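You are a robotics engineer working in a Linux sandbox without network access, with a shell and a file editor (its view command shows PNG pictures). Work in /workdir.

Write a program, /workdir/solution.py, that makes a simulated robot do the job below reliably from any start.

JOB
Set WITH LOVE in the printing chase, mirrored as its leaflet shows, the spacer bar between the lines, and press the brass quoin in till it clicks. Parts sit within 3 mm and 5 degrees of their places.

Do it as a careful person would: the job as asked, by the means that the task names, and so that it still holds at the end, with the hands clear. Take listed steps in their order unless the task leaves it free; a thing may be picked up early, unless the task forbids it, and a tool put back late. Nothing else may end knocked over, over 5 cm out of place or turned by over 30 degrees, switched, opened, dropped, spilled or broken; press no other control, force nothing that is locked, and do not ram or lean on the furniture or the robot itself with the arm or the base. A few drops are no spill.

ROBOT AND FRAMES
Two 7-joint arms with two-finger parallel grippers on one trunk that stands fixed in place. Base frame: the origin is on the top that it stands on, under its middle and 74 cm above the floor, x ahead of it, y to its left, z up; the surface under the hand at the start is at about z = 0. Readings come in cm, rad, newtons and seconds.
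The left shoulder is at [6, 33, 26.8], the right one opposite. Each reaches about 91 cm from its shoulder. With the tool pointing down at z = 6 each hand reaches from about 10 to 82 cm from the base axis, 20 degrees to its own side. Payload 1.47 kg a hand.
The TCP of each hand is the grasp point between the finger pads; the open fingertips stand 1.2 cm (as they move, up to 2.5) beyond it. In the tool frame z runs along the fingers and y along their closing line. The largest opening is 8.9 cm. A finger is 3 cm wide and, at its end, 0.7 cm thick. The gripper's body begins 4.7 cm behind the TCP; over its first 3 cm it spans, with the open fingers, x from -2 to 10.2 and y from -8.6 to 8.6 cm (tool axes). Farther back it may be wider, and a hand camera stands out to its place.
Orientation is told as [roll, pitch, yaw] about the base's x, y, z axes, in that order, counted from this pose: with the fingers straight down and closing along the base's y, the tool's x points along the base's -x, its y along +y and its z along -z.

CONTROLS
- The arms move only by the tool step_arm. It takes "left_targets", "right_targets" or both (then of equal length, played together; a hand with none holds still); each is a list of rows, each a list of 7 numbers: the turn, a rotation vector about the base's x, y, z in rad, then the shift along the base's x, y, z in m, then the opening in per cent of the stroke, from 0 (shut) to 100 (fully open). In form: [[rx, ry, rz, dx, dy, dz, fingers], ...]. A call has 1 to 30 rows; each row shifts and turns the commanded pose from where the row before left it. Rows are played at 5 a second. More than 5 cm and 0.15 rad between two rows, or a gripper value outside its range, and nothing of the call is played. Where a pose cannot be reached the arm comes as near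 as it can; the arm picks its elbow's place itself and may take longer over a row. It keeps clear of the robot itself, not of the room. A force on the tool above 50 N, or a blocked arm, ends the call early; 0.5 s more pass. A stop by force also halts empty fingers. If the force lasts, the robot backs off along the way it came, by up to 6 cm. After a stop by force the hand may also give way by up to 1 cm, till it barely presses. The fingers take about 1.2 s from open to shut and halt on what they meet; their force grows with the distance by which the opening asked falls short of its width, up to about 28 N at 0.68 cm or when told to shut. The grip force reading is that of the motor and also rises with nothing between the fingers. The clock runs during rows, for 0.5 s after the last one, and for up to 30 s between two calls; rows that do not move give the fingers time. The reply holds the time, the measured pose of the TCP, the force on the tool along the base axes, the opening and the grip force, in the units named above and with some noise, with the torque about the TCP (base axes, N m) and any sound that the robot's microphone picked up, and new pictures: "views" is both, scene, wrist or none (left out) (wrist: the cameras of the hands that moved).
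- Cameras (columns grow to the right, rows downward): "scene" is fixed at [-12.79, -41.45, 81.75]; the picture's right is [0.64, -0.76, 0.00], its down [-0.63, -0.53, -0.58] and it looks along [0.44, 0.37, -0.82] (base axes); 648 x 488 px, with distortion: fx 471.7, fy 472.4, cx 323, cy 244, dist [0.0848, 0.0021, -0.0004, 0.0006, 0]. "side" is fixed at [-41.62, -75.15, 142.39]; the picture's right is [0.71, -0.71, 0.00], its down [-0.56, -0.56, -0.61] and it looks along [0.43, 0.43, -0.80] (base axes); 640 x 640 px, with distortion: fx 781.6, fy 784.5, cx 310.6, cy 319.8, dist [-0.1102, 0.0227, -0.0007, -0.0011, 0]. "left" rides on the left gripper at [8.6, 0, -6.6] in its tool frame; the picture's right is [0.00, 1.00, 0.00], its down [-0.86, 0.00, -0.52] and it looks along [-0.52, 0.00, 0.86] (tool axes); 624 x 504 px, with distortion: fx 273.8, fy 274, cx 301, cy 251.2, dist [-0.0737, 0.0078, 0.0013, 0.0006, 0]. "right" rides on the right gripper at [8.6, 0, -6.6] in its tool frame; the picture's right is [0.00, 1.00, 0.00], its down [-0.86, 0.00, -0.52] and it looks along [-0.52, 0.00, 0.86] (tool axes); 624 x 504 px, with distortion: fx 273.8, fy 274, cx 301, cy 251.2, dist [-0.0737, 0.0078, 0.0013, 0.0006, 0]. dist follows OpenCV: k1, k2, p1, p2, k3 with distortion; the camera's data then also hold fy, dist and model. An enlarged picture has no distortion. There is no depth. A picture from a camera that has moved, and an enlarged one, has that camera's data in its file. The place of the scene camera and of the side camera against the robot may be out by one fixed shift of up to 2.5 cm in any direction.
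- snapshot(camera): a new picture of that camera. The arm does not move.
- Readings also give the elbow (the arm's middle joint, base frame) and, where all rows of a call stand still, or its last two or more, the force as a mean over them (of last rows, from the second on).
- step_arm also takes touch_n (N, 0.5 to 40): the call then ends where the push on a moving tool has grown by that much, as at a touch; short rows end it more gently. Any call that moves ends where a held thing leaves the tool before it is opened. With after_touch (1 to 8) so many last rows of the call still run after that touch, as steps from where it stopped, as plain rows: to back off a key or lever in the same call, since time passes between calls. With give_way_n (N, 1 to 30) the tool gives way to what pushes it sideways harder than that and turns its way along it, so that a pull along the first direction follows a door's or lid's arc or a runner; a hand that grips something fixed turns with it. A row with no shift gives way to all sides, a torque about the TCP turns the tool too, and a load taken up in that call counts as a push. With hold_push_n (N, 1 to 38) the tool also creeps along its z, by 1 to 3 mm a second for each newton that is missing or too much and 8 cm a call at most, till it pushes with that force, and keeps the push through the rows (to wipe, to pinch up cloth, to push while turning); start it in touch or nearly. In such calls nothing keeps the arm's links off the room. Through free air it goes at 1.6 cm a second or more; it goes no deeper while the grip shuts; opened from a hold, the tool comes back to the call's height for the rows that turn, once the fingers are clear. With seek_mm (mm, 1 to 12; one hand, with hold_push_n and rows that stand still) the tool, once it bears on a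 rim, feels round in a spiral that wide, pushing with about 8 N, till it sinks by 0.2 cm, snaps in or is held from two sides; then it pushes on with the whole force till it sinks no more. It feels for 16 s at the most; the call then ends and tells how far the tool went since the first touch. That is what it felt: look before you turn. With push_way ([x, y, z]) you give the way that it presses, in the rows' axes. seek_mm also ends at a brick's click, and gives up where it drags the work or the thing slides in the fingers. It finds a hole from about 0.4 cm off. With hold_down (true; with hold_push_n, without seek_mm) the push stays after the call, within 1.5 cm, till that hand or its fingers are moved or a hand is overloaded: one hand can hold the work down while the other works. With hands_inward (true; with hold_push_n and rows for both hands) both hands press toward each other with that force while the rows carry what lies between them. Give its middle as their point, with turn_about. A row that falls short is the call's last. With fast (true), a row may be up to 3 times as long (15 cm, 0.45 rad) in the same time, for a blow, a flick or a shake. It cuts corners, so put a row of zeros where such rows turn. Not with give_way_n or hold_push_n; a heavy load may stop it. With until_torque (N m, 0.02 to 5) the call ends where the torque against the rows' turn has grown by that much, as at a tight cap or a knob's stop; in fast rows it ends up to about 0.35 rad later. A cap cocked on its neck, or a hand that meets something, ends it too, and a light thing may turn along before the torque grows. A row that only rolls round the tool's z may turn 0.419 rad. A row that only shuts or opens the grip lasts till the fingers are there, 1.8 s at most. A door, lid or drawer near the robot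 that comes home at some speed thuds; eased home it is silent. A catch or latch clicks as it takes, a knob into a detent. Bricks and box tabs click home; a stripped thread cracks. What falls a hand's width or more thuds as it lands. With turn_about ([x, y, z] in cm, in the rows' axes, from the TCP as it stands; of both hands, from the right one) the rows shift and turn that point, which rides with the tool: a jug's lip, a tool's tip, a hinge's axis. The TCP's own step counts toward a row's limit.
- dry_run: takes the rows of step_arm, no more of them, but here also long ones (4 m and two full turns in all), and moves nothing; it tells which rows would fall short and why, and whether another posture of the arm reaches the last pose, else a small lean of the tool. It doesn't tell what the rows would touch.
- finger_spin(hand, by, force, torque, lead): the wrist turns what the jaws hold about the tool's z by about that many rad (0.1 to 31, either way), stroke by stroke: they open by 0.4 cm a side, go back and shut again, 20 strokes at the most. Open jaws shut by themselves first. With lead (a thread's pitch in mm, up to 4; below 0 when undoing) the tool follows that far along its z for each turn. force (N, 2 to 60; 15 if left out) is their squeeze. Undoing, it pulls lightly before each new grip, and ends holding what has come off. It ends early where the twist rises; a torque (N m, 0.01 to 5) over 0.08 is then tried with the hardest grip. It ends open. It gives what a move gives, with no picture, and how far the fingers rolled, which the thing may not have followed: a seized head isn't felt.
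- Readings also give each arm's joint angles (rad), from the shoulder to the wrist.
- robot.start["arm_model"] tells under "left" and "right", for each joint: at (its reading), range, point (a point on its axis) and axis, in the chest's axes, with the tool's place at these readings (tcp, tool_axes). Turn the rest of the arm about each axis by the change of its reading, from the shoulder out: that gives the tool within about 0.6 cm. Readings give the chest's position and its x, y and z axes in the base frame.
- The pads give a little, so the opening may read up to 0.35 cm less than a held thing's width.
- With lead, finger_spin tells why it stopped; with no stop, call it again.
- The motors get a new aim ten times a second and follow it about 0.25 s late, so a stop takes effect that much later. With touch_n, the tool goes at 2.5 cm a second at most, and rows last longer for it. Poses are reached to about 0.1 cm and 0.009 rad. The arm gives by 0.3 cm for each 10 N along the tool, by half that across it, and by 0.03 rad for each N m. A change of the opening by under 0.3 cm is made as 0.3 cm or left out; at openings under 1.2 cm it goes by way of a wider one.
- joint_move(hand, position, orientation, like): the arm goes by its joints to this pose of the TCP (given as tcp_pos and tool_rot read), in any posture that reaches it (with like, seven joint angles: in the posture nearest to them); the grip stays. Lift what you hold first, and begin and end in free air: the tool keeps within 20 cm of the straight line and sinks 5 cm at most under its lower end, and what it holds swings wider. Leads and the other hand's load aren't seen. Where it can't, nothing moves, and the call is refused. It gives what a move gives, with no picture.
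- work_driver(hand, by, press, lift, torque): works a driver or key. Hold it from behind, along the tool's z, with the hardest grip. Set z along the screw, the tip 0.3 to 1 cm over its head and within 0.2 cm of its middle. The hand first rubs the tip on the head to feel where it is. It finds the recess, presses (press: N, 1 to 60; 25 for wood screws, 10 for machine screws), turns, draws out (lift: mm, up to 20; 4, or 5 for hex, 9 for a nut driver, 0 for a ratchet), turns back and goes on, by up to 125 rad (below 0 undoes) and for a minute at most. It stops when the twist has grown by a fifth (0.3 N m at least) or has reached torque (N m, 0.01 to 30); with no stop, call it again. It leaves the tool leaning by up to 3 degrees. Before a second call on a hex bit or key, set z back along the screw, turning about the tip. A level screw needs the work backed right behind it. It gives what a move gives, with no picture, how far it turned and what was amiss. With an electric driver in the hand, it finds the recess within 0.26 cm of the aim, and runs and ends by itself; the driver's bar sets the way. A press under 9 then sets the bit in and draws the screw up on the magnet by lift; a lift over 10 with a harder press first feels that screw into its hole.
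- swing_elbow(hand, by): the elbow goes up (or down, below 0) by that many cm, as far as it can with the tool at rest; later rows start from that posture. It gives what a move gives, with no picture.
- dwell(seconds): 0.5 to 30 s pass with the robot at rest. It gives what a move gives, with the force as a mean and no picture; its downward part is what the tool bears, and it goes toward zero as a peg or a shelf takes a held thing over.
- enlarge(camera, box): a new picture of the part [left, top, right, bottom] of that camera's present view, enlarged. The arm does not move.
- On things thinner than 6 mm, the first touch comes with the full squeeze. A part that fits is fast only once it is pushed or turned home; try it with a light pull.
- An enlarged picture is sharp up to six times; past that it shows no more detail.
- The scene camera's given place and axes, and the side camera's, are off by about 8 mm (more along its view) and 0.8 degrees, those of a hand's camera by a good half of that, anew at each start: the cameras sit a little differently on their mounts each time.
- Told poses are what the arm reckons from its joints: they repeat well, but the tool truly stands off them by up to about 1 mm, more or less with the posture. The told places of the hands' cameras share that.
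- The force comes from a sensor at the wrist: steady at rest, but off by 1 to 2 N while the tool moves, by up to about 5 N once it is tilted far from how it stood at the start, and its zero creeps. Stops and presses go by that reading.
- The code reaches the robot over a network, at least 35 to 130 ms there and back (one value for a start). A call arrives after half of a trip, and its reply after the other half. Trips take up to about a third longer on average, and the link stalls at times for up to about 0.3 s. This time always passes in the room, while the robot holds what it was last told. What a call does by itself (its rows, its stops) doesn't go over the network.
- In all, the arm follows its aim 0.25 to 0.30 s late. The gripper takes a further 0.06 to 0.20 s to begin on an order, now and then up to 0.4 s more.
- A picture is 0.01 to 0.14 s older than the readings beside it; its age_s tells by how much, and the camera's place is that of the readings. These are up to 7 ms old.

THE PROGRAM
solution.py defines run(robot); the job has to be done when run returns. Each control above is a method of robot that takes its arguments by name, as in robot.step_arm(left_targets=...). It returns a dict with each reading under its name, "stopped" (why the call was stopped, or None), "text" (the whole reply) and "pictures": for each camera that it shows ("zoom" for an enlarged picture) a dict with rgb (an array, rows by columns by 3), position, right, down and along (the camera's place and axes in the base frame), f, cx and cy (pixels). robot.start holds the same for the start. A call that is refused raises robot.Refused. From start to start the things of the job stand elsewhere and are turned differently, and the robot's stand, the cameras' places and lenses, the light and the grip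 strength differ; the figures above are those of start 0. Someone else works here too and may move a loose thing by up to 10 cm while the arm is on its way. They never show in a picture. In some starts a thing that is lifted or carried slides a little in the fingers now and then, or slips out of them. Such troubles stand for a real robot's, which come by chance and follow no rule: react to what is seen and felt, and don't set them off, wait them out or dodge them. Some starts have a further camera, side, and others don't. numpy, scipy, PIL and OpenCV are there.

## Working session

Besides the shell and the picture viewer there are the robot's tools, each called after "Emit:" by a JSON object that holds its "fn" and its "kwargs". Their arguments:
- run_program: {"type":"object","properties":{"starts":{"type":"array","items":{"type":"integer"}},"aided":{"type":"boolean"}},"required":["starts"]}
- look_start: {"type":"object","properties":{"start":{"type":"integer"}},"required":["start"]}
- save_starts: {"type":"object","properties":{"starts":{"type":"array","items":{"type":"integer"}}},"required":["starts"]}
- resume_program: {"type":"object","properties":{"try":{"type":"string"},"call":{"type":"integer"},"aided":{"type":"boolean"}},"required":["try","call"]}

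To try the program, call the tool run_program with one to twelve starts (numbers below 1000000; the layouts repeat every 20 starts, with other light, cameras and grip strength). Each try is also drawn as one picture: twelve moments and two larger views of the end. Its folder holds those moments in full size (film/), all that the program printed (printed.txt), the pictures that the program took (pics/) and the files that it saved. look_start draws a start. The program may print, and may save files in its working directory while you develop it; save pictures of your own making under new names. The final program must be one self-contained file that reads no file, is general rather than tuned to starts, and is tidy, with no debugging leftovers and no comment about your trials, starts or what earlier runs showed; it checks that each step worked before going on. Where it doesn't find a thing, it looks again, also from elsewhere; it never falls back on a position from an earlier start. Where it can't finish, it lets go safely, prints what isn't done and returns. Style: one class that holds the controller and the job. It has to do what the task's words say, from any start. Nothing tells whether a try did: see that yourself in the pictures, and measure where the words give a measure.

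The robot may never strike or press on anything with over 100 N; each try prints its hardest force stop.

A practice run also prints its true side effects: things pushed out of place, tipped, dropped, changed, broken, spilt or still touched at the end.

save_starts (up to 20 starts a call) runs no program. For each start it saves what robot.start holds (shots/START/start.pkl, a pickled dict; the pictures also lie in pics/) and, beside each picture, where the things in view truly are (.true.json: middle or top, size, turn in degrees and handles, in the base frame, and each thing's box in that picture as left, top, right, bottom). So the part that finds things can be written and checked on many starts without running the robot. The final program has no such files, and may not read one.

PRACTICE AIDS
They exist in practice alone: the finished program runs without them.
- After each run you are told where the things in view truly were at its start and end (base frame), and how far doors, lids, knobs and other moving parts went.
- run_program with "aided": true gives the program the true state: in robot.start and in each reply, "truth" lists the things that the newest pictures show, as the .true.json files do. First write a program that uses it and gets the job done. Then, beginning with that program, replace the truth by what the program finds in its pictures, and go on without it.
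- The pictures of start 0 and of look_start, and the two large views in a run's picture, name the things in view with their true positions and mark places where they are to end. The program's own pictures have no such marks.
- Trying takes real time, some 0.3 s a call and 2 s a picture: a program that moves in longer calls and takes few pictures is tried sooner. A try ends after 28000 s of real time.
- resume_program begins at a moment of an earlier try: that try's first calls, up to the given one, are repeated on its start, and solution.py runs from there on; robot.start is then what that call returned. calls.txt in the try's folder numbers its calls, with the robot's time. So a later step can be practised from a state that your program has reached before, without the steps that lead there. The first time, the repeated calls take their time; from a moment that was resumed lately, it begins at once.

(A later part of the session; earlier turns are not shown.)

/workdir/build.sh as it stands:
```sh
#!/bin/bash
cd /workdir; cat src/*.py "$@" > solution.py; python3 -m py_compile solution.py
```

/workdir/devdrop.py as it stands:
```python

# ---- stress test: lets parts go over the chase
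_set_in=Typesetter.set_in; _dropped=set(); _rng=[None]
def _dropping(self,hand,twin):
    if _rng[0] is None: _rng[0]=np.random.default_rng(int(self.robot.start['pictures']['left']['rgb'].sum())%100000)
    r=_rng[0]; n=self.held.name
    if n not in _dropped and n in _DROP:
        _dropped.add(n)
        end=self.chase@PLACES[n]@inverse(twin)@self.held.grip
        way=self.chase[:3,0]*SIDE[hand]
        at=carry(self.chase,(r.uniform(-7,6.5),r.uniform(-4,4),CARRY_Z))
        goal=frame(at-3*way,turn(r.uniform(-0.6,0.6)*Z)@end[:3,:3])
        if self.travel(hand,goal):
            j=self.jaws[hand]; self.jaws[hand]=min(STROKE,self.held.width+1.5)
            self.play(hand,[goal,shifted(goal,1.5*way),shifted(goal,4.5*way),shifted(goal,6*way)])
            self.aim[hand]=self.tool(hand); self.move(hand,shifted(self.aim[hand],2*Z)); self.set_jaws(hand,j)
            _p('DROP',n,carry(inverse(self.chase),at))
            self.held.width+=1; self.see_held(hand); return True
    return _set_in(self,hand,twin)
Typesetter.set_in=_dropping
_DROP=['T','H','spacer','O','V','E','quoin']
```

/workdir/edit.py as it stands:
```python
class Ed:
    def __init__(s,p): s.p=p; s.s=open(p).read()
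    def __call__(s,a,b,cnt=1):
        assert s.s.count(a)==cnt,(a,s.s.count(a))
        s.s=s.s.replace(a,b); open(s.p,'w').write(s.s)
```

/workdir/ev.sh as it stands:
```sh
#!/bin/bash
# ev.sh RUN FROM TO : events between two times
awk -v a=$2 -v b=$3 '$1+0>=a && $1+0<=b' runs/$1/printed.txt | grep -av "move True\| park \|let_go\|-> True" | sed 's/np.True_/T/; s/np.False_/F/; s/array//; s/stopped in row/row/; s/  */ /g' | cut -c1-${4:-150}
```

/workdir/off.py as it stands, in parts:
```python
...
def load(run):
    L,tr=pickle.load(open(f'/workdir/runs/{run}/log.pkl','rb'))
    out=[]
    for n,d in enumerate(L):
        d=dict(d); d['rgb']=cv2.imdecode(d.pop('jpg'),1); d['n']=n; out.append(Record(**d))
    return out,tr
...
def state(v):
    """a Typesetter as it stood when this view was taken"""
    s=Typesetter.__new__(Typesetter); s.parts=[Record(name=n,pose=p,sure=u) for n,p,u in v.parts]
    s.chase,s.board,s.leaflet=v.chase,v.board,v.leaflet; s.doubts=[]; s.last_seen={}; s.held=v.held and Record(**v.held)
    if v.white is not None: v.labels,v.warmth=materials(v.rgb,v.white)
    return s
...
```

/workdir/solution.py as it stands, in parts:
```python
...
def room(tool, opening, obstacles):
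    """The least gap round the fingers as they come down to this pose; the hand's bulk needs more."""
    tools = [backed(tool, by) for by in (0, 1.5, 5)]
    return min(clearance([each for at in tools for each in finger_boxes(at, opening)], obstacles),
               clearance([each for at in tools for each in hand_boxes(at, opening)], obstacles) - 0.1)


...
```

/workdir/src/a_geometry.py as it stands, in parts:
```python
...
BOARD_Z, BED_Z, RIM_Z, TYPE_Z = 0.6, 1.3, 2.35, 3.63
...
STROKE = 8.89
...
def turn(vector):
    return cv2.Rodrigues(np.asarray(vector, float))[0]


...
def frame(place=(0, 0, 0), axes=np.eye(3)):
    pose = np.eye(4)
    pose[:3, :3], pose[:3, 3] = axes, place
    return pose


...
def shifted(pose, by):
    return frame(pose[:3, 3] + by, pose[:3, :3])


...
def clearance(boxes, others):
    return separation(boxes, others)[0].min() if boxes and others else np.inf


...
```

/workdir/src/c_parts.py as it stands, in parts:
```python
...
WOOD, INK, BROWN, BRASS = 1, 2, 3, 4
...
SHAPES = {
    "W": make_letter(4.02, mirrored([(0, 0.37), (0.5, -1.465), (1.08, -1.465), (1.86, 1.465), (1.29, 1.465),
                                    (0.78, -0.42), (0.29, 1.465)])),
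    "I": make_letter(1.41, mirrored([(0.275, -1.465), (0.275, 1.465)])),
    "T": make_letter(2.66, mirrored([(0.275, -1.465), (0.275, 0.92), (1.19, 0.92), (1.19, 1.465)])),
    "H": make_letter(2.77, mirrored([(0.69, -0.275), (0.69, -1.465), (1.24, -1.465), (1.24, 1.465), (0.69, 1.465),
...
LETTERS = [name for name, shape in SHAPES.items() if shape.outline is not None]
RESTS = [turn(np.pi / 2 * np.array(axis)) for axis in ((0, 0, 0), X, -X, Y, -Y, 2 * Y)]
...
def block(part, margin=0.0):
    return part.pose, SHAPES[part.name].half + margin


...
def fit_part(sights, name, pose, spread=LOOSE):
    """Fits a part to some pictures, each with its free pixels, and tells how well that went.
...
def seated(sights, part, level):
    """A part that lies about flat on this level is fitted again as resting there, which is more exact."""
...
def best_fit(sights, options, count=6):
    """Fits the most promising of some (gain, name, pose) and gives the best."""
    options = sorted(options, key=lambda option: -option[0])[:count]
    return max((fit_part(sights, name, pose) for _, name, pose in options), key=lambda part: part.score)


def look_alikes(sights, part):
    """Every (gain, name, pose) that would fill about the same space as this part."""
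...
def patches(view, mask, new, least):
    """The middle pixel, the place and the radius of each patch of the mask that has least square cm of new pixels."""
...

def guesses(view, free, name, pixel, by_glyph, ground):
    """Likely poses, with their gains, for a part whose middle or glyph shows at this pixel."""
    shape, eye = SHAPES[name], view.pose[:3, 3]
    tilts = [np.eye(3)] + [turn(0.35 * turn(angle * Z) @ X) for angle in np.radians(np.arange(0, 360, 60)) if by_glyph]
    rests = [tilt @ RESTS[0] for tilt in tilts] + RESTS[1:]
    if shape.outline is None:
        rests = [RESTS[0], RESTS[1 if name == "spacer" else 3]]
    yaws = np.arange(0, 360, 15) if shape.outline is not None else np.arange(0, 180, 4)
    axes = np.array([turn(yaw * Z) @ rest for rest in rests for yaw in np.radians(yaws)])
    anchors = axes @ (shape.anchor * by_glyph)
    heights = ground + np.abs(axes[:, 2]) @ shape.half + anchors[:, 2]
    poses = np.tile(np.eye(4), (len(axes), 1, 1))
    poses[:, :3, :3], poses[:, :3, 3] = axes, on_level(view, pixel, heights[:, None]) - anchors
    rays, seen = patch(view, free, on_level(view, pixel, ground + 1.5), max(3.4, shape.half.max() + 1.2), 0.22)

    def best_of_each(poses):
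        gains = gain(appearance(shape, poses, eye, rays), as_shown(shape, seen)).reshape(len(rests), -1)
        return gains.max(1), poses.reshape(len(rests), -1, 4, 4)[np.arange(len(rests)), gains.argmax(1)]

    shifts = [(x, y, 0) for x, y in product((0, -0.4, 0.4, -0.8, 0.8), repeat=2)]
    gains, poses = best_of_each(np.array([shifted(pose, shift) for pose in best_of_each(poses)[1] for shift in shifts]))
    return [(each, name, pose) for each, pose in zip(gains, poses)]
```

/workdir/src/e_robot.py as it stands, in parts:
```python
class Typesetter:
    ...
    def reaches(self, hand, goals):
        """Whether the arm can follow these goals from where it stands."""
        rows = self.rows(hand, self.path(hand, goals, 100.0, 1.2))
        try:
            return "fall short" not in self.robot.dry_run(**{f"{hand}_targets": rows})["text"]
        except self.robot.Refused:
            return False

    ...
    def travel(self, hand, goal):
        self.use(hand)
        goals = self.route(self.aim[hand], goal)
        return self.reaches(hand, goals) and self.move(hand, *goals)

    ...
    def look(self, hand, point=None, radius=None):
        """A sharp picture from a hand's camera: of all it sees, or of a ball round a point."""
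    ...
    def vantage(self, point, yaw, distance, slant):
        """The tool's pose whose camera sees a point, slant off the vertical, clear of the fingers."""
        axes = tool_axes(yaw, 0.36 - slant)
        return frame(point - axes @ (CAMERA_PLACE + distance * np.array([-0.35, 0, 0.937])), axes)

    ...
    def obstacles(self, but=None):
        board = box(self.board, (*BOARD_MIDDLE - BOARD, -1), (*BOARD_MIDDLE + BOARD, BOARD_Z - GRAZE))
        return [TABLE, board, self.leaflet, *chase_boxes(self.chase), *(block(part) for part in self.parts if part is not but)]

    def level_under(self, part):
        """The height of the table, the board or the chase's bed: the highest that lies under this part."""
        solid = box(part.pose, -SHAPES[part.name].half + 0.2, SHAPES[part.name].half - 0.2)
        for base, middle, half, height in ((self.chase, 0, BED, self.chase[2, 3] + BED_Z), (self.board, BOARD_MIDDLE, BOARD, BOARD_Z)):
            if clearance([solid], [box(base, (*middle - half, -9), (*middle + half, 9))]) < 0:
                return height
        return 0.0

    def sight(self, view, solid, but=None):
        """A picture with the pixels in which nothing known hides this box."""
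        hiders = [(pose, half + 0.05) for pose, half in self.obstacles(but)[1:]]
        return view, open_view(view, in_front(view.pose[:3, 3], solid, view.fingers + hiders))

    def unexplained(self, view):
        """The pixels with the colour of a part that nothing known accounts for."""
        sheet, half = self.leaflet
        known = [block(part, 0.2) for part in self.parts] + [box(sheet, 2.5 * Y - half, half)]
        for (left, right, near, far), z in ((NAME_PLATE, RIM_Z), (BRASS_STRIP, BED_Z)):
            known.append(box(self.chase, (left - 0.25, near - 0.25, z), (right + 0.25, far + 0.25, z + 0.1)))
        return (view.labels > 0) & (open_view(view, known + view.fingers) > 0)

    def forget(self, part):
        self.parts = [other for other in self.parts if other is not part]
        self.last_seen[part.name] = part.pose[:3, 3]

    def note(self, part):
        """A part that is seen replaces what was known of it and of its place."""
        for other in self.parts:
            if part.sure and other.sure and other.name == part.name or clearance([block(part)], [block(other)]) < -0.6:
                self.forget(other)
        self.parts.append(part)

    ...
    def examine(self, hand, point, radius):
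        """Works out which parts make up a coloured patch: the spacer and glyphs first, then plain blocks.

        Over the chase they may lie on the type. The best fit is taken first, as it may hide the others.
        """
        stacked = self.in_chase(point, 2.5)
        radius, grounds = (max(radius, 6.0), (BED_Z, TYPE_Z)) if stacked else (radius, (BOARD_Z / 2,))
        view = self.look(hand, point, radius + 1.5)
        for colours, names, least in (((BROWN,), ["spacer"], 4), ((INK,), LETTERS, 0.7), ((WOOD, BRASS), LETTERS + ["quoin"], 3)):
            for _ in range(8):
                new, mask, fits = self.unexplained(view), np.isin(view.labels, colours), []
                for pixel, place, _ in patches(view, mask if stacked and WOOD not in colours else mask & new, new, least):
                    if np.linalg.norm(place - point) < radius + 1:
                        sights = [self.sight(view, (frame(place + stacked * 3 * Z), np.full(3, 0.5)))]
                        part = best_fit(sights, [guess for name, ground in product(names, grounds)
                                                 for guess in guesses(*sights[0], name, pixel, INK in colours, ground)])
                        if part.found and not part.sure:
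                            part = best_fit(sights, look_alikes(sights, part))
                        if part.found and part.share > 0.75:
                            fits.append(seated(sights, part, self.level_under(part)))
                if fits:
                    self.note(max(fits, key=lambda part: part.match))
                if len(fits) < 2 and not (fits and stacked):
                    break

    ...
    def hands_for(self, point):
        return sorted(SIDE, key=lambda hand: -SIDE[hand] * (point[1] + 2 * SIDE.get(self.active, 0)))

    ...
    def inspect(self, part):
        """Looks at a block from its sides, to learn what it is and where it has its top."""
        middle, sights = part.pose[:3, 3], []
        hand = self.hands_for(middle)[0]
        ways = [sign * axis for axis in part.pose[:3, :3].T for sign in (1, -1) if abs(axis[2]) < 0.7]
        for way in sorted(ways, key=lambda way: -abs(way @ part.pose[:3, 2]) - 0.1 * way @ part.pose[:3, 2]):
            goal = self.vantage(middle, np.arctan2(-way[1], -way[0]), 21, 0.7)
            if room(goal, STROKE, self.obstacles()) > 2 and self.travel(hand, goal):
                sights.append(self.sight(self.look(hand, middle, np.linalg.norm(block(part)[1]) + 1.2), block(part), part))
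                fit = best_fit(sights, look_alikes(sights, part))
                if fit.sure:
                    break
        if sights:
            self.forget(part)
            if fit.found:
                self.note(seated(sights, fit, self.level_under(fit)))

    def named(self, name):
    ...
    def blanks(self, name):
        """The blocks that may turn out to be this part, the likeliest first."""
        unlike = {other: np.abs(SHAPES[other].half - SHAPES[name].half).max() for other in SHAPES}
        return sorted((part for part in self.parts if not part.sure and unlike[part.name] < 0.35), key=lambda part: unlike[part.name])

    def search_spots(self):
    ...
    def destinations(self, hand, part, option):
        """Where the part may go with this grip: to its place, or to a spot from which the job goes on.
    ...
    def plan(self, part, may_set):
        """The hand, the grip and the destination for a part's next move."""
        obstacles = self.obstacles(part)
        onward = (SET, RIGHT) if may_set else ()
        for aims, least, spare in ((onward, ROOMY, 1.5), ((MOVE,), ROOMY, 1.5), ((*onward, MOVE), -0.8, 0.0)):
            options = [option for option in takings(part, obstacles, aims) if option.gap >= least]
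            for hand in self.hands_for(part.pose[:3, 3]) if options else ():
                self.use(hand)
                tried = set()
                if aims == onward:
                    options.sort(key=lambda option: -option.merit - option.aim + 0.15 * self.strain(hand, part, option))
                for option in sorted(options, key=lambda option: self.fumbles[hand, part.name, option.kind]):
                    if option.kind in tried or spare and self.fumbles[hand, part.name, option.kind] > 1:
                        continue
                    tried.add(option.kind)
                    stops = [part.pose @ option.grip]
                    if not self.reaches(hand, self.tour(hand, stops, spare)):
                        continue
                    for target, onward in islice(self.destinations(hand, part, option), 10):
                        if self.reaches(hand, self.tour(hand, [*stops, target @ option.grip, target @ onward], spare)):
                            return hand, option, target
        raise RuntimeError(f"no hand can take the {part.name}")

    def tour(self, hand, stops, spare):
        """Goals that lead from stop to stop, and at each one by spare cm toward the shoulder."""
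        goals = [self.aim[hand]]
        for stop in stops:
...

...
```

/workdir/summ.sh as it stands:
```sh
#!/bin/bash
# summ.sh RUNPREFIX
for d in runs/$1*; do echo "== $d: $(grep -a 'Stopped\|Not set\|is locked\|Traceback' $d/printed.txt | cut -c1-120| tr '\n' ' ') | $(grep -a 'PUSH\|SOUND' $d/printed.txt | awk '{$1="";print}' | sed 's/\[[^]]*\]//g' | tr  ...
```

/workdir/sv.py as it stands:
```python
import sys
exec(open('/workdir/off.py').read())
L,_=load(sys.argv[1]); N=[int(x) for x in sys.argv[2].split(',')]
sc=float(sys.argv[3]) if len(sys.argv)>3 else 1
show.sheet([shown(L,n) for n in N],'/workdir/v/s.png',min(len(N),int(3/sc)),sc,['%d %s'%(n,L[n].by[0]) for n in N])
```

View /workdir/v/s.png

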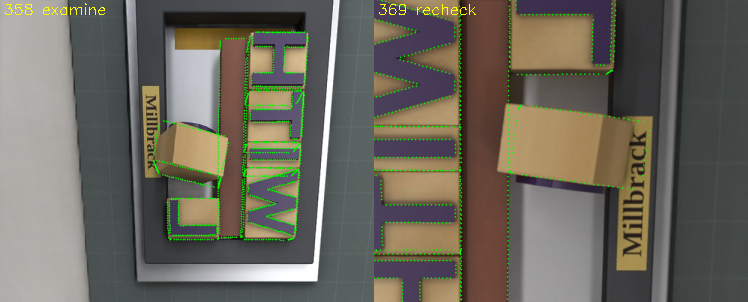

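```bash
cd /workdir && cat > /tmp/e1.py <<'EOF'
from edit import Ed
rep=Ed('src/e_robot.py')
rep('''                    for target, onward in islice(self.destinations(hand, part, option), 10):
                        if self.reaches(hand, self.tour(hand, [*stops, target @ option.grip, target @ onward], spare)):''','''                    for target, next_grip in islice(self.destinations(hand, part, option), 10):
                        if self.reaches(hand, self.tour(hand, [*stops, target @ option.grip, target @ next_grip], spare)):''')
rep('''        middle, sights = part.pose[:3, 3], []
        hand = self.hands_for(middle)[0]
        ways = [sign * axis for axis in part.pose[:3, :3].T for sign in (1, -1) if abs(axis[2]) < 0.7]
        for way in sorted(ways, key=lambda way: -abs(way @ part.pose[:3, 2]) - 0.1 * way @ part.pose[:3, 2]):
            goal = self.vantage(middle, np.arctan2(-way[1], -way[0]), 21, 0.7)
            if room(goal, STROKE, self.obstacles()) > 2 and self.travel(hand, goal):
                sights.append(self.sight(self.look(hand, middle, np.linalg.norm(block(part)[1]) + 1.2), block(part), part))
                fit = best_fit(sights, look_alikes(sights, part))
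                if fit.sure:
                    break
        if sights:
            self.forget(part)
            if fit.found:
                self.note(seated(sights, fit, self.level_under(fit)))
''','''        middle, sights, fits = part.pose[:3, 3], [], [part]
        hand = self.hands_for(middle)[0]
        ways = [sign * axis for axis in part.pose[:3, :3].T for sign in (1, -1) if abs(axis[2]) < 0.75]
        self.forget(part)
        for way in sorted(ways, key=lambda way: -abs(way @ part.pose[:3, 2]) - 0.1 * way @ part.pose[:3, 2]):
            goal = self.vantage(middle, np.arctan2(-way[1], -way[0]), 21, 0.7)
            if room(goal, STROKE, [*self.obstacles(), block(part)]) > 2 and self.travel(hand, goal):
                view = self.look(hand, middle, np.linalg.norm(block(part)[1]) + 1.5)
                sights.append(self.sight(view, block(part)))
                fits, new = [best_fit(sights, look_alikes(sights, part))], self.unexplained(view)
                for pixel, _, _ in patches(view, (view.labels == INK) & new, new, 0.7) if not fits[0].sure else ():
                    fits.append(best_fit(sights, guesses(*sights[-1], LETTERS, pixel, True, [middle[2] - 1.6])))
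                fits = [fit for fit in fits if fit.found and np.linalg.norm(fit.pose[:3, 3] - middle) < 2.5]
                if any(fit.sure for fit in fits):
                    break
        if fits:
            fit = max(fits, key=lambda fit: fit.sure)
            self.note(seated(sights, fit, self.level_under(fit)) if sights else part)
''')
rep('''                        part = best_fit(sights, [guess for name, ground in product(names, grounds)
                                                 for guess in guesses(*sights[0], name, pixel, INK in colours, ground)])
''','''                        part = best_fit(sights, guesses(*sights[0], names, pixel, INK in colours, grounds))
''')
rep('''        unlike = {other: np.abs(SHAPES[other].half - SHAPES[name].half).max() for other in SHAPES}
        return sorted((part for part in self.parts if not part.sure and unlike[part.name] < 0.35), key=lambda part: unlike[part.name])
''','''        blanks = [part for part in self.parts if not part.sure and SHAPES[part.name].material == SHAPES[name].material]
        return sorted(blanks, key=lambda part: np.abs(SHAPES[part.name].half - SHAPES[name].half).max())
''')
rep=Ed('src/c_parts.py')
rep('''def guesses(view, free, name, pixel, by_glyph, ground):
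    """Likely poses, with their gains, for a part whose middle or glyph shows at this pixel."""
    shape, eye = SHAPES[name], view.pose[:3, 3]
    tilts = [np.eye(3)] + [turn(0.35 * turn(angle * Z) @ X) for angle in np.radians(np.arange(0, 360, 60)) if by_glyph]
    rests = [tilt @ RESTS[0] for tilt in tilts] + RESTS[1:]
''','''def guesses(view, free, names, pixel, by_glyph, grounds):
    """Likely (gain, name, pose) for a part whose middle or glyph shows at this pixel."""
    return [(each, name, pose) for name, ground in product(names, grounds)
            for each, pose in zip(*likely_poses(view, free, name, pixel, by_glyph, ground))]


def likely_poses(view, free, name, pixel, by_glyph, ground):
    """The gain and the best pose for each way in which a part may lie: flat, propped up or wedged on an edge."""
    shape, eye = SHAPES[name], view.pose[:3, 3]
    rests = RESTS + [turn(0.35 * turn(angle * Z) @ X) for angle in np.radians(np.arange(0, 360, 60)) if by_glyph]
    rests += [turn(0.9 * axis) for axis in (X, -X, Y, -Y) if by_glyph]
''')
rep('''    gains, poses = best_of_each(np.array([shifted(pose, shift) for pose in best_of_each(poses)[1] for shift in shifts]))
    return [(each, name, pose) for each, pose in zip(gains, poses)]''','''    return best_of_each(np.array([shifted(pose, shift) for pose in best_of_each(poses)[1] for shift in shifts]))''')
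EOF
python /tmp/e1.py && cat mkresume.py devstop.py t15.py
```

```text
"""mkresume.py RUN TIME [extra.py]: solution.py that goes on from the advance at TIME; prints the call number"""
import sys,pickle,base64,subprocess,numpy as np
run,T=sys.argv[1],float(sys.argv[2])
L,_=pickle.load(open(f'runs/{run}/log.pkl','rb'))
nxt=next((v for v in L if v['t']>T+0.05),L[-1]); prev=[v for v in L if v['t']<=T+0.05]
mount={v['hand']:np.linalg.inv(v['told'])@v['pose'] for v in prev}; white={v['hand']:v['white'] for v in prev}
st=dict(parts=nxt['parts'],chase=nxt['chase'],board=nxt['board'],leaflet=nxt['leaflet'],mount=mount,white=white,active=prev[-1]['hand'])
calls=[l.split() for l in open(f'runs/{run}/calls.txt')]
k=max(int(c[0]) for c in calls if c[3] in('step_arm','joint_move') and float(c[1])<=T+0.06)
def plain(x):
    if isinstance(x,np.ndarray): return 'np.array(%r)'%(x.tolist(),)
    if isinstance(x,dict): return '{'+','.join('%r:%s'%(a,plain(b)) for a,b in x.items())+'}'
    if isinstance(x,(list,tuple)): return '['+','.join(map(plain,x))+']'
    return repr(bool(x)) if isinstance(x,np.bool_) else repr(x)
lens=pickle.load(open(f'runs/{run}/log.pkl','rb'))[1]
open('v/res.py','w').write('''
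_ST=%s
def _prep(self):
    for k,x in _ST.items(): setattr(self,k,x)
    self.leaflet=tuple(self.leaflet); self.parts=[Record(name=n,pose=p,sure=u) for n,p,u in _ST['parts']]; self.chase_seen_by=self.active
    for h in SIDE: self.jaws[h]=min(STROKE,self.now[h+'_opening']+0.01)
Typesetter.prepare=_prep
_init0=_init
def _init(self,robot):
    st=dict(robot.start)
    st['pictures']={h:robot.snapshot(camera=h)['pictures'][h] for h in SIDE}
    if 'arm_model' not in st: st['arm_model']={h:dict(point=[[6,SIDE[h]*33,0]]) for h in SIDE}
    robot.start=st; _init0(self,robot)
'''%plain(st))
subprocess.run(['./build.sh','devlog.py','v/res.py',*sys.argv[3:]]); print('call',k)

_adv=Typesetter.advance; _cnt=[0]
def _stopping(self,name):
    _cnt[0]+=1
    if _cnt[0]>_MAXADV: raise RuntimeError('dev stop')
    return _adv(self,name)
Typesetter.advance=_stopping
_MAXADV=1
"""redo examine on logged views"""
import sys,time
exec(open('/workdir/off.py').read())
for a in sys.argv[1:]:
  run,N=a.split(':'); L,_=load(run)
  for n in map(int,N.split(',')):
    v=L[n]; s=state(v); s.look=lambda *a:v; old=list(s.parts); t=time.time()
    s.examine(v.hand,v.point,4)
    print(run,n,v.by[0],'%.1fs'%(time.time()-t),[(p.name,bool(p.sure),p.pose[:3,3].round(2).tolist(),round(p.pose[2,2],2)) for p in s.parts if not any(p is o for o in old)])
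```

```bash
cd /workdir && cat > /tmp/e1.py <<'EOF'
from edit import Ed
rep=Ed('src/e_robot.py')
rep('''middle, sights, fits = part.pose[:3, 3], [], [part]''','''middle, sights, fits = part.pose[:3, 3], [], []''')
rep('''        if fits:
            fit = max(fits, key=lambda fit: fit.sure)
            self.note(seated(sights, fit, self.level_under(fit)) if sights else part)
''','''        fit = max(fits, key=lambda fit: fit.sure, default=None)
        self.note(seated(sights, fit, self.level_under(fit)) if fit else part)
''')
EOF
python /tmp/e1.py && ./build.sh devlog.py && python t15.py 016_start423:358 016_start426:222 014_start426:170,140; sed -i 's/_MAXADV=1/_MAXADV=4/' devstop.py; python mkresume.py 016_start423 1223.0 devstop.py
```

```text
016_start423 358 examine 1.1s [('W', False, [27.61, 1.68, 2.87], np.float64(-0.0))]
016_start426 222 examine 2.2s [('O', False, [27.58, 8.89, 3.4], np.float64(0.54))]
014_start426 170 examine 2.7s []
014_start426 140 recheck 0.0s []
call 986
```

Emit:
{"fn": "resume_program", "kwargs": {"try": "016_start423", "call": 986, "aided": true}}

```text
start 423: the program ran to its end; ended at 1447 s after 158 calls; force stops 0; side effects: none; picture: runs/017_start423/film.png
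truly, at the start (base frame, cm): wooden w letter middle [34.8, 34.3, 1.8], turned 66.0 degrees; wooden i letter middle [43.6, -8.1, 1.8], turned 150.0 degrees; wooden t letter middle [19.5, -5.5, 1.7], turned -163.0 degrees; wooden h letter middle [21.7, 22.8, 1.8], turned -11.0 degrees; wooden l letter middle [13.0, -20.7, 1.2], turned -93.0 degrees; wooden o letter middle [19.5, 8.6, 1.7], turned -176.0 degrees; wooden v letter middle [32.3, -29.3, 1.8], turned 176.0 degrees; wooden e letter middle [43.1, 14.0, 1.8], turned -175.0 degrees; brown spacer bar middle [40.0, -19.0, 1.3], turned -90.0 degrees; brass spring quoin middle [40.0, 25.0, 1.6], turned 0.0 degrees; greeting leaflet middle [58.1, -1.4, 13.3], turned -91.0 degrees; iron printing chase middle [30.0, 3.0, 1.5], turned -90.0 degrees; type project board middle [32.0, 3.0, 0.3], turned -90.0 degrees; wooden u letter middle [25.0, -19.3, 1.8], turned -88.0 degrees; wooden y letter middle [25.0, 32.1, 1.8], turned -89.0 degrees
truly, at the end (base frame, cm): wooden w letter middle [32.5, -1.2, 2.5], turned -90.0 degrees; wooden i letter middle [32.5, 1.5, 2.5], turned 90.0 degrees; wooden t letter middle [32.5, 3.5, 2.5], turned -90.0 degrees; wooden h letter middle [32.5, 6.3, 2.5], turned 90.0 degrees; wooden l letter middle [27.7, -2.0, 2.5], turned -90.0 degrees; wooden o letter middle [27.7, 0.6, 2.5], turned 90.0 degrees; wooden v letter middle [27.7, 3.6, 2.5], turned -90.0 degrees; wooden e letter middle [43.1, 14.0, 1.8], turned -175.0 degrees; brown spacer bar middle [30.1, 2.2, 2.0], turned -90.0 degrees; brass spring quoin middle [40.0, 25.0, 1.6], turned 0.0 degrees; tea towel middle [39.5, -68.6, 1.6], its own corners [[37.0, -61.3, 0.1], [26.7, -70.9, 0.1], [51.2, -73.9, 0.4], [44.3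, -57.0, 0.2]], 28% lying open; wooden y letter middle [25.0, 32.1, 1.8], turned -89.0 degrees; sealed card blank case middle [59.0, 76.0, 4.7], turned -93.0 degrees; wooden u letter middle [25.0, -19.3, 1.8], turned -88.0 degrees
```

```bash
cd /workdir && ./ev.sh 017_start423 0 2000 | grep -av "recheck #.* off\|chase #" | head -50
```

```text
1223.0 advance O
1223.0 survey [30. 2.99 0. ] 35 28 0.00
1227.5 note #11 <W? [27.59 1.61 2.87] yaw -6.9 tilt 90.0> share 1.00
1227.5 inspect <W? [27.59 1.61 2.87] yaw -6.9 tilt 90.0>
1239.6 note #12 <O [27.75 1.14 2.78] yaw -150.2 tilt 90.0> share 1.00
1239.6 plan <O [27.75 1.14 2.78] yaw -150.2 tilt 90.0> (left, <aim0 open 3.8 gap 0.30 grip [2.8 0. 0. ]>, [33.02 21.99 2.13] yaw 0.0 tilt 90.0)
1256.8 plan <O [27.76 1.42 2.92] yaw -9.9 tilt 88.7> (left, <aim0 open 2.9 gap 0.10 grip [ 2.26 -2.1 0. ]>, [33.02 21.99 2.13] yaw -90.0 tilt 90.0)
1296.9 held #31 True (T, ([ -0.74, -0.09, -0.05, -0.24, 0.06, -10.82])) open 2.31
1296.9 set_aside left [33.02 21.99 2.13] yaw -90.0 tilt 90.0
1302.4 held #32 True (T, ([ 0.01, 0.09, 0.07, 0.1 , -0.11, 1.06])) open 2.31
1307.2 move False row 12 (left hand at [-21.03 3.08 3.82] miss [ 0.17 -0.01 0.25 0. 0. 0. ] F [0.2, 0.1, 1.4] open 2.31
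1313.3 advance O
1313.3 plan <O [33.09 22.02 2.13] yaw 89.4 tilt 90.0> (left, <aim2 open 4.8 gap 0.54 grip [1.82 0. 1.69]>, [33.03 30.99 1.77] yaw 90.0 tilt 0.0)
1331.3 held #38 True (T, ([-0. , 0.07, 0.03, -0.08, -0.13, -0.07])) open 3.2
1331.3 set_aside left [33.03 30.99 1.77] yaw 90.0 tilt 0.0
1337.9 held #39 True (T, ([-0.04, -0.08, 0.09, 0.03, -0.31, -0.15])) open 3.2
1348.6 advance O
1348.6 plan <O [33.11 31.06 1.77] yaw 90.0 tilt 0.0> (left, <aim3 open 4.8 gap 0.80 grip [-0.32 0. 2.84]>, [27.7 0.69 2.46] yaw -89.9 tilt 0.4)
1367.8 held #44 True (T, ([ 0.02, 0.06, -0.02, -0.12, 0.29, 0.1 ])) open 3.2
1367.8 set_in left [0. 0. 0.] yaw 0.0 tilt 0.0
1375.5 held #45 True (T, ([ 0.1 , -0.09, 0.02, -0.03, -0.81, -0.15])) open 3.2
1380.0 move False row 9 (left hand) at [ 1.76 -2.75 6.37] miss [-0.03 -0.04 0.16 0. 0. 0. ] F [-0.2, -0.1, 1.9] open 3.2
1393.8 advance V
1402.7 plan <V [ 32.32 -29.36 1.76] yaw 175.5 tilt 0.0> (right, <aim3 open 4.8 gap 0.80 grip [-0.36 0. 2.84]>, [27.66 3.7 2.47] yaw -89.9 tilt 0.2)
1415.7 held #54 True (T, ([-0.09, -0.06, 0.04, -0.06, -0.69, -0.03])) open 3.2
1415.7 set_in right [0. 0. 0.] yaw 0.0 tilt 0.0
1420.5 held #55 True (T, ([-0.02, 0.06, -0.04, -0.09, 0.52, 0.03])) open 3.2
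1425.2 move False row 9 (right hand at [-1.52 -2.7 6.37] miss [0.1 0.01 0.16 0. 0. 0. ] F [0.2, 1.1, -0.1] open 3.2
Stopped: dev stop.
Not set: E, quoin - the quoin is not locked.
cpu 55 views 62
 
```

```bash
cd /workdir && ./build.sh devlog.py devdrop.py
```

```text
(no output)
```

Emit:
{"fn": "run_program", "kwargs": {"starts": [426,427,435,437], "aided": true}}

```text
start 426: the program ran to its end; ended at 1343 s after 1029 calls; force stops 0; side effects: none; picture: runs/018_start426/film.png
truly, at the start (base frame, cm): wooden w letter middle [34.3, 34.8, 1.8], turned 155.0 degrees; wooden i letter middle [38.8, -4.2, 1.8], turned 23.0 degrees; wooden t letter middle [30.3, -6.4, 1.8], turned -149.0 degrees; wooden h letter middle [31.4, 25.9, 1.8], turned -128.0 degrees; wooden l letter middle [20.2, -23.2, 1.8], turned -69.0 degrees; wooden o letter middle [16.9, 21.1, 1.2], turned -82.0 degrees; wooden v letter middle [31.7, -14.2, 1.8], turned -58.0 degrees; wooden e letter middle [38.1, 20.4, 1.8], turned 17.0 degrees; brown spacer bar middle [40.0, -14.0, 1.3], turned -90.0 degrees; brass spring quoin middle [40.0, 30.0, 1.6], turned 0.0 degrees; iron printing chase middle [30.0, 8.0, 1.5], turned -90.0 degrees; greeting leaflet middle [59.0, 17.8, 13.3], turned -86.0 degrees; wooden u letter middle [25.0, -14.3, 1.8], turned -88.0 degrees; type project board middle [32.0, 8.0, 0.3], turned -90.0 degrees; wooden y letter middle [25.0, 37.1, 1.8], turned -89.0 degrees
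truly, at the end (base frame, cm): wooden w letter middle [32.5, 3.8, 2.5], turned -90.0 degrees; wooden i letter middle [32.5, 6.5, 2.5], turned 90.0 degrees; wooden t letter middle [32.5, 8.5, 2.5], turned -90.0 degrees; wooden h letter middle [32.5, 11.2, 2.5], turned 90.0 degrees; wooden l letter middle [27.6, 2.9, 2.5], turned -90.0 degrees; wooden o letter middle [27.7, 5.6, 2.5], turned 90.0 degrees; wooden v letter middle [27.7, 8.6, 2.5], turned -90.0 degrees; wooden e letter middle [27.7, 11.3, 2.5], turned -90.0 degrees; brown spacer bar middle [30.1, 7.2, 2.0], turned 90.0 degrees; brass spring quoin middle [30.0, 13.4, 2.3], turned -90.0 degrees; tea towel middle [39.5, -63.6, 1.6], its own corners [[37.0, -56.3, 0.1], [26.7, -65.9, 0.1], [51.2, -68.9, 0.4], [44.3, -52.0, 0.2]], 28% lying open; wooden y letter middle [25.0, 37.1, 1.8], turned -89.0 degrees; sealed card blank case middle [59.0, 81.0, 4.7], turned -93.0 degrees

start 427: the program ran to its end; ended at 605 s after 400 calls; force stops 0; side effects: none; picture: runs/018_start427/film.png
truly, at the start (base frame, cm): wooden w letter middle [33.6, 34.5, 1.8], turned 115.0 degrees; wooden i letter middle [45.8, -15.0, 1.2], turned -64.0 degrees; wooden t letter middle [28.5, -34.0, 1.2], turned -53.0 degrees; wooden h letter middle [23.4, 23.9, 1.8], turned -163.0 degrees; wooden l letter middle [11.9, -21.2, 1.2], turned 150.0 degrees; wooden o letter middle [16.7, 7.7, 1.2], turned -117.0 degrees; wooden v letter middle [33.2, -25.0, 1.8], turned 4.0 degrees; wooden e letter middle [46.3, 16.6, 1.3], turned -3.0 degrees; brown spacer bar middle [40.0, -19.0, 1.3], turned -90.0 degrees; brass spring quoin middle [40.0, 25.0, 1.6], turned 0.0 degrees; greeting leaflet middle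 [59.2, 0.6, 13.3], turned -89.0 degrees; iron printing chase middle [30.0, 3.0, 1.5], turned -90.0 degrees; type project board middle [32.0, 3.0, 0.3], turned -90.0 degrees; wooden u letter middle [25.0, -19.3, 1.8], turned -88.0 degrees; wooden y letter middle [25.0, 32.1, 1.8], turned -89.0 degrees; tea towel middle [39.5, -68.6, 1.6], its own corners [[37.0, -61.3, 0.1], [26.7, -70.9, 0.1], [51.2, -73.9, 0.4], [44.3, -57.1, 0.2]], 28% lying open
truly, at the end (base frame, cm): wooden w letter middle [32.4, -1.2, 2.5], turned -90.0 degrees; wooden i letter middle [32.4, 1.5, 2.5], turned -90.0 degrees; wooden t letter middle [32.4, 3.5, 2.5], turned -90.0 degrees; wooden h letter middle [32.4, 6.3, 2.5], turned -90.0 degrees; wooden l letter middle [11.9, -21.2, 1.2], turned 150.0 degrees; wooden o letter middle [16.7, 7.7, 1.2], turned -117.0 degrees; wooden v letter middle [33.2, -25.0, 1.8], turned 4.0 degrees; wooden e letter middle [46.3, 16.6, 1.3], turned -3.0 degrees; brown spacer bar middle [28.6, -1.0, 2.9], turned -75.0 degrees; brass spring quoin middle [40.0, 25.0, 1.6], turned 0.0 degrees; tea towel middle [39.5, -68.6, 1.6], its own corners [[37.0, -61.3, 0.1], [26.7, -70.9, 0.1], [51.2, -73.9, 0.4], [44.3, -57.1, 0.2]], 28% lying open; wooden y letter middle [25.0, 32.1, 1.8], turned -89.0 degrees; sealed card blank case middle [59.0, 76.0, 4.7], turned -93.0 degrees; wooden u letter middle [25.0, -19.3, 1.8], turned -88.0 degrees

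start 435: the program ran to its end; ended at 1475 s after 1285 calls; force stops 0; side effects: none; picture: runs/018_start435/film.png
truly, at the start (base frame, cm): wooden w letter middle [35.3, 36.9, 1.6], turned 137.0 degrees; wooden i letter middle [41.0, 0.8, 1.8], turned -59.0 degrees; wooden t letter middle [29.9, -29.1, 1.8], turned 37.0 degrees; wooden h letter middle [30.5, 27.6, 1.8], turned -112.0 degrees; wooden l letter middle [6.1, -21.6, 1.2], turned 125.0 degrees; wooden o letter middle [22.6, 18.9, 1.8], turned 179.0 degrees; wooden v letter middle [19.4, -4.3, 1.6], turned -74.0 degrees; wooden e letter middle [41.2, 11.3, 1.8], turned 23.0 degrees; brown spacer bar middle [41.3, -20.0, 1.3], turned -148.0 degrees; brass spring quoin middle [40.0, 25.0, 1.6], turned 0.0 degrees; greeting leaflet middle [59.5, 9.8, 13.3], turned -96.0 degrees; iron printing chase middle [30.0, 3.0, 1.5], turned -90.0 degrees; type project board middle [32.0, 3.0, 0.3], turned -90.0 degrees; wooden u letter middle [25.0, -19.3, 1.8], turned -88.0 degrees; wooden y letter middle [25.0, 32.1, 1.8], turned -89.0 degrees; tea towel middle [39.5, -68.6, 1.6], its own corners [[37.0, -61.3, 0.1], [26.7, -70.9, 0.1], [51.2, -73.9, 0.4], [44.3, -57.1, 0.2]], 28% lying open
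truly, at the end (base frame, cm): wooden w letter middle [32.5, -1.2, 2.5], turned -90.0 degrees; wooden i letter middle [32.5, 1.5, 2.5], turned -90.0 degrees; wooden t letter middle [32.5, 3.5, 2.5], turned -90.0 degrees; wooden h letter middle [32.5, 6.2, 2.5], turned -90.0 degrees; wooden l letter middle [27.6, -2.1, 2.5], turned -90.0 degrees; wooden o letter middle [27.6, 0.6, 2.5], turned -90.0 degrees; wooden v letter middle [27.7, 3.6, 2.5], turned -90.0 degrees; wooden e letter middle [27.7, 6.3, 2.5], turned -90.0 degrees; brown spacer bar middle [30.1, 2.2, 2.0], turned -90.0 degrees; brass spring quoin middle [30.0, 8.4, 2.3], turned -90.0 degrees; tea towel middle [39.5, -68.6, 1.6], its own corners [[37.0, -61.3, 0.1], [26.7, -70.9, 0.1], [51.2, -73.9, 0.4], [44.3, -57.1, 0.2]], 28% lying open; wooden y letter middle [25.0, 32.1, 1.8], turned -89.0 degrees; sealed card blank case middle [59.0, 76.0, 4.7], turned -93.0 degrees; wooden u letter middle [25.0, -19.3, 1.8], turned -88.0 degrees

start 437: the program ran to its end; ended at 1321 s after 1070 calls; force stops 0; side effects: none; picture: runs/018_start437/film.png
truly, at the start (base frame, cm): wooden w letter middle [19.5, 22.3, 1.7], turned -11.0 degrees; wooden i letter middle [42.9, -8.2, 1.8], turned -90.0 degrees; wooden t letter middle [20.3, -4.0, 1.8], turned -170.0 degrees; wooden h letter middle [31.8, 33.9, 1.8], turned -5.0 degrees; wooden l letter middle [28.0, -29.0, 1.8], turned -155.0 degrees; wooden o letter middle [16.5, 4.2, 1.2], turned -78.0 degrees; wooden v letter middle [34.0, -31.2, 1.5], turned -89.0 degrees; wooden e letter middle [40.8, 5.6, 1.8], turned -78.0 degrees; brown spacer bar middle [41.4, -20.0, 1.3], turned -22.0 degrees; brass spring quoin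 middle [40.0, 25.0, 1.6], turned 0.0 degrees; greeting leaflet middle [57.3, 6.9, 13.3], turned -93.0 degrees; iron printing chase middle [30.0, 3.0, 1.5], turned -90.0 degrees; type project board middle [32.0, 3.0, 0.3], turned -90.0 degrees; wooden u letter middle [25.0, -19.3, 1.8], turned -88.0 degrees; wooden y letter middle [25.0, 32.1, 1.8], turned -89.0 degrees
truly, at the end (base frame, cm): wooden w letter middle [32.5, -1.2, 2.5], turned -90.0 degrees; wooden i letter middle [32.5, 1.5, 2.5], turned -90.0 degrees; wooden t letter middle [32.5, 3.5, 2.5], turned -90.0 degrees; wooden h letter middle [32.5, 6.2, 2.5], turned 90.0 degrees; wooden l letter middle [27.7, -2.0, 2.5], turned -90.0 degrees; wooden o letter middle [27.7, 0.6, 2.5], turned 90.0 degrees; wooden v letter middle [27.7, 3.6, 2.5], turned -90.0 degrees; wooden e letter middle [27.6, 6.4, 2.5], turned -90.0 degrees; brown spacer bar middle [30.1, 2.2, 2.0], turned 90.0 degrees; brass spring quoin middle [30.0, 8.4, 2.3], turned -90.0 degrees; tea towel middle [39.5, -68.6, 1.6], its own corners [[37.0, -61.3, 0.1], [26.7, -70.9, 0.1], [51.2, -73.9, 0.4], [44.3, -57.0, 0.2]], 28% lying open; wooden y letter middle [25.0, 32.1, 1.8], turned -89.0 degrees; sealed card blank case middle [59.0, 76.0, 4.7], turned -93.0 degrees; wooden u letter middle [25.0, -19.3, 1.8], turned -88.0 degrees
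```

```bash
cd /workdir && ./summ.sh 018; awk '/DROP spacer/{f=1} f' runs/018_start427/printed.txt | grep -av "move True\| park \|recheck #.* off\|chase #" | cut -c1-150 | head -40
```

```text
== runs/018_start426: WITH LOVE is set and the quoin is locked.  |  PUSH 15   snap;
   adv: W I T T T T H H spacer spacer W W I I I T H spacer spacer L O O O O V V V E E quoin quoin   set_in False: 0 overlook: 2 lost: 2 left: 1
== runs/018_start427: Stopped: no hand can take the spacer. Not set: spacer, L, O, V, E, quoin - the quoin is not locked.  | 
   adv: W I T T H H H H spacer spacer   set_in False: 0 overlook: 0 lost: 0 left: 0
== runs/018_start435: WITH LOVE is set and the quoin is locked.  |  PUSH 15   snap;
   adv: W I T T T H H spacer spacer H spacer L L O O O O V V W W W W W T H V E E O O E quoin quoin quoin quoin   set_in False: 1 overlook: 2 lost: 6 left: 0
== runs/018_start437: WITH LOVE is set and the quoin is locked.  |  PUSH 15   snap;
   adv: W W I T T T T H H H spacer spacer spacer spacer L O O O V V O O E E E E quoin quoin T quoin   set_in False: 2 overlook: 2 lost: 4 left: 0
 516.8   DROP spacer [0.5  0.63 8.6 ]
 516.8   held #123 False None open 0.61
 516.8  advance spacer
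 516.8   survey [30.65  5.38  0.  ] 26 16
 529.1    note #131 <spacer [28.67 -1.71  2.06] yaw 104.4 tilt 90.0> share 1.00
Stopped: no hand can take the spacer.
Not set: spacer, L, O, V, E, quoin - the quoin is not locked.
cpu 134 views 132
                                                                                                                                                      
```

```bash
cd /workdir && python sv.py 018_start427 130,131 0.9; tail -5 runs/018_start427/calls.txt; ls runs/018_start427/film | tail -3
```

```text
396 597.7 s dry_run
397 599.3 s dry_run
398 601.0 s dry_run
399 603.0 s dry_run
400 604.8 s dry_run
09_382s.png
10_499s.png
11_605s.png
```

View /workdir/v/s.png

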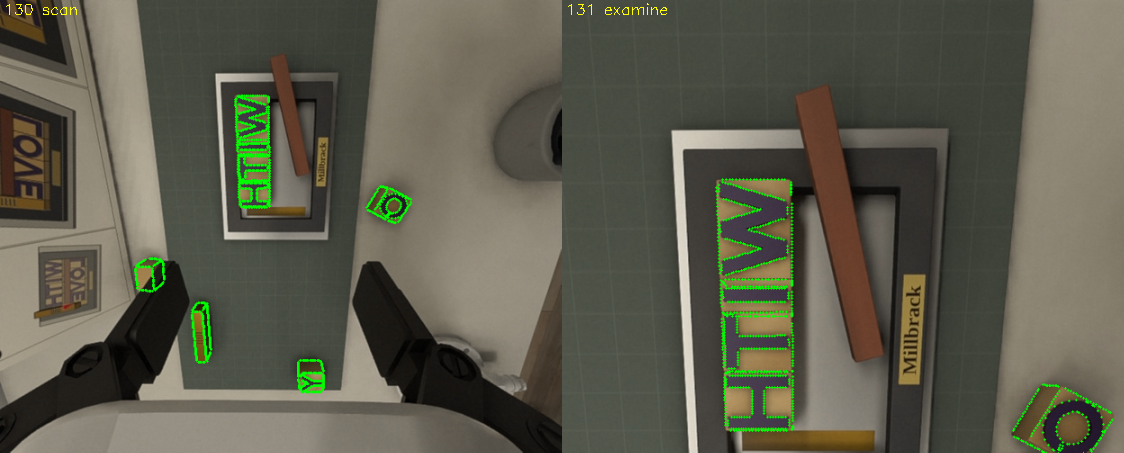

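```bash
cd /workdir && for d in runs/01[468]_*; do echo -n "$d: "; awk '/advance/{n=$3} n=="spacer" && /held #.* True/{printf "%s ",$NF}' $d/printed.txt; echo; done; cat off.py; cat > t16.py <<'EOF'
import sys,time
exec(open('/workdir/off.py').read())
L,_=load('018_start427'); v=L[131]; s=state(v)
new=s.unexplained(v); mask=v.labels==BROWN
for pixel,place,_ in patches(v,mask,new,4):
    sights=[s.sight(v,(frame(place+3*Z),np.full(3,.5)))]
    for g,n,p in guesses(*sights[0],['spacer'],pixel,False,(BED_Z,TYPE_Z)):
        f=fit_part(sights,n,p); print(g,p[:3,3].round(2),'->',f.pose[:3,3].round(2),f.pose[2,:3].round(2),round(f.score,2),f.match,f.found,round(clearance([block(f)],s.obstacles()),2))
EOF
python t16.py
```

```text
runs/014_start421: 
runs/014_start423: 1.6 1.6 1.6 1.6 1.6 
runs/014_start424: 1.6 1.6 1.6 
runs/014_start426: 1.59 
runs/016_start421: 1.6 1.6 1.6 1.6 1.6 
runs/016_start423: 1.6 1.6 1.6 1.6 1.6 
runs/016_start424: 1.6 1.6 1.6 
runs/016_start426: 1.59 1.59 1.59 
runs/018_start426: 1.59 1.59 1.59 
runs/018_start427: 1.6 
runs/018_start435: 1.6 1.6 1.6 
runs/018_start437: 1.59 1.59 1.59 1.59 1.59 
import glob,pickle,json,show,os
src=''.join(open(f).read() for f in sorted(glob.glob('/workdir/src/*.py')))
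exec(compile(src,'main','exec'))
np.set_printoptions(suppress=True,precision=3,linewidth=170)
def mkview(p,mount=np.eye(4),opening=8.88):
    told=frame(p['position'],Rotation.from_matrix(np.array([p['right'],p['down'],p['along']]).T).as_matrix())
    tool=told@inverse(frame(CAMERA_PLACE,CAMERA_AXES))
    return Record(rgb=p['rgb'],told=told,pose=told@mount,f=p['f'],centre=np.array([p['cx'],p['cy']]),fingers=finger_boxes(tool,opening),tool=tool)
def load(run):
    L,tr=pickle.load(open(f'/workdir/runs/{run}/log.pkl','rb'))
    out=[]
    for n,d in enumerate(L):
        d=dict(d); d['rgb']=cv2.imdecode(d.pop('jpg'),1); d['n']=n; out.append(Record(**d))
    return out,tr
RUNS=[os.path.basename(os.path.dirname(f)) for f in sorted(glob.glob('/workdir/runs/00[67]*/log.pkl'))]
def draw(v,name,pose,im=None,c=(0,255,0)):
    im=v.rgb.copy() if im is None else im
    pts,_,_,k=part_edges(SHAPES[name],carry(inverse(pose),v.pose[:3,3]))
    for p in project(v,carry(pose,pts)): cv2.circle(im,tuple(np.int32(np.round(p))),1,c,-1)
    return im
def state(v):
    """a Typesetter as it stood when this view was taken"""
    s=Typesetter.__new__(Typesetter); s.parts=[Record(name=n,pose=p,sure=u) for n,p,u in v.parts]
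    s.chase,s.board,s.leaflet=v.chase,v.board,v.leaflet; s.doubts=[]; s.last_seen={}; s.held=v.held and Record(**v.held)
    if v.white is not None: v.labels,v.warmth=materials(v.rgb,v.white)
    return s
def shown(L,n):
    """view n with what was believed just after it"""
    v=L[n]; w=L[min(n+1,len(L)-1)]; im=v.rgb.copy()
    for name,p,u in w.parts: draw(v,name,p,im)
    if w.held and v.held: draw(v,w.held['name'],v.tool@inverse(w.held['grip']),im,(0,255,255))
    if v.by[0]=='recheck_chase':
        for p in project(v,carry(w.chase,chase_edges(carry(inverse(w.chase),v.pose[:3,3]))[0])): cv2.circle(im,tuple(np.int32(np.round(p))),1,(255,0,0),-1)
    return im
283 [28.7  -1.72  2.  ] -> [28.73 -1.81  1.99] [0.02 0.05 1.  ] 10.29 78 True -1.11
300 [28.71 -1.69  2.1 ] -> [28.64 -1.57  2.11] [-0.07  1.   -0.  ] 10.87 151 True -0.86
204 [28.88 -1.07  4.33] -> [28.99 -1.02  4.22] [ 0.   -0.14  0.99] 7.72 70 False 0.42
240 [28.89 -1.05  4.43] -> [28.86 -1.09  4.41] [-0.09  0.99 -0.1 ] 10.49 142 True 0.8
```

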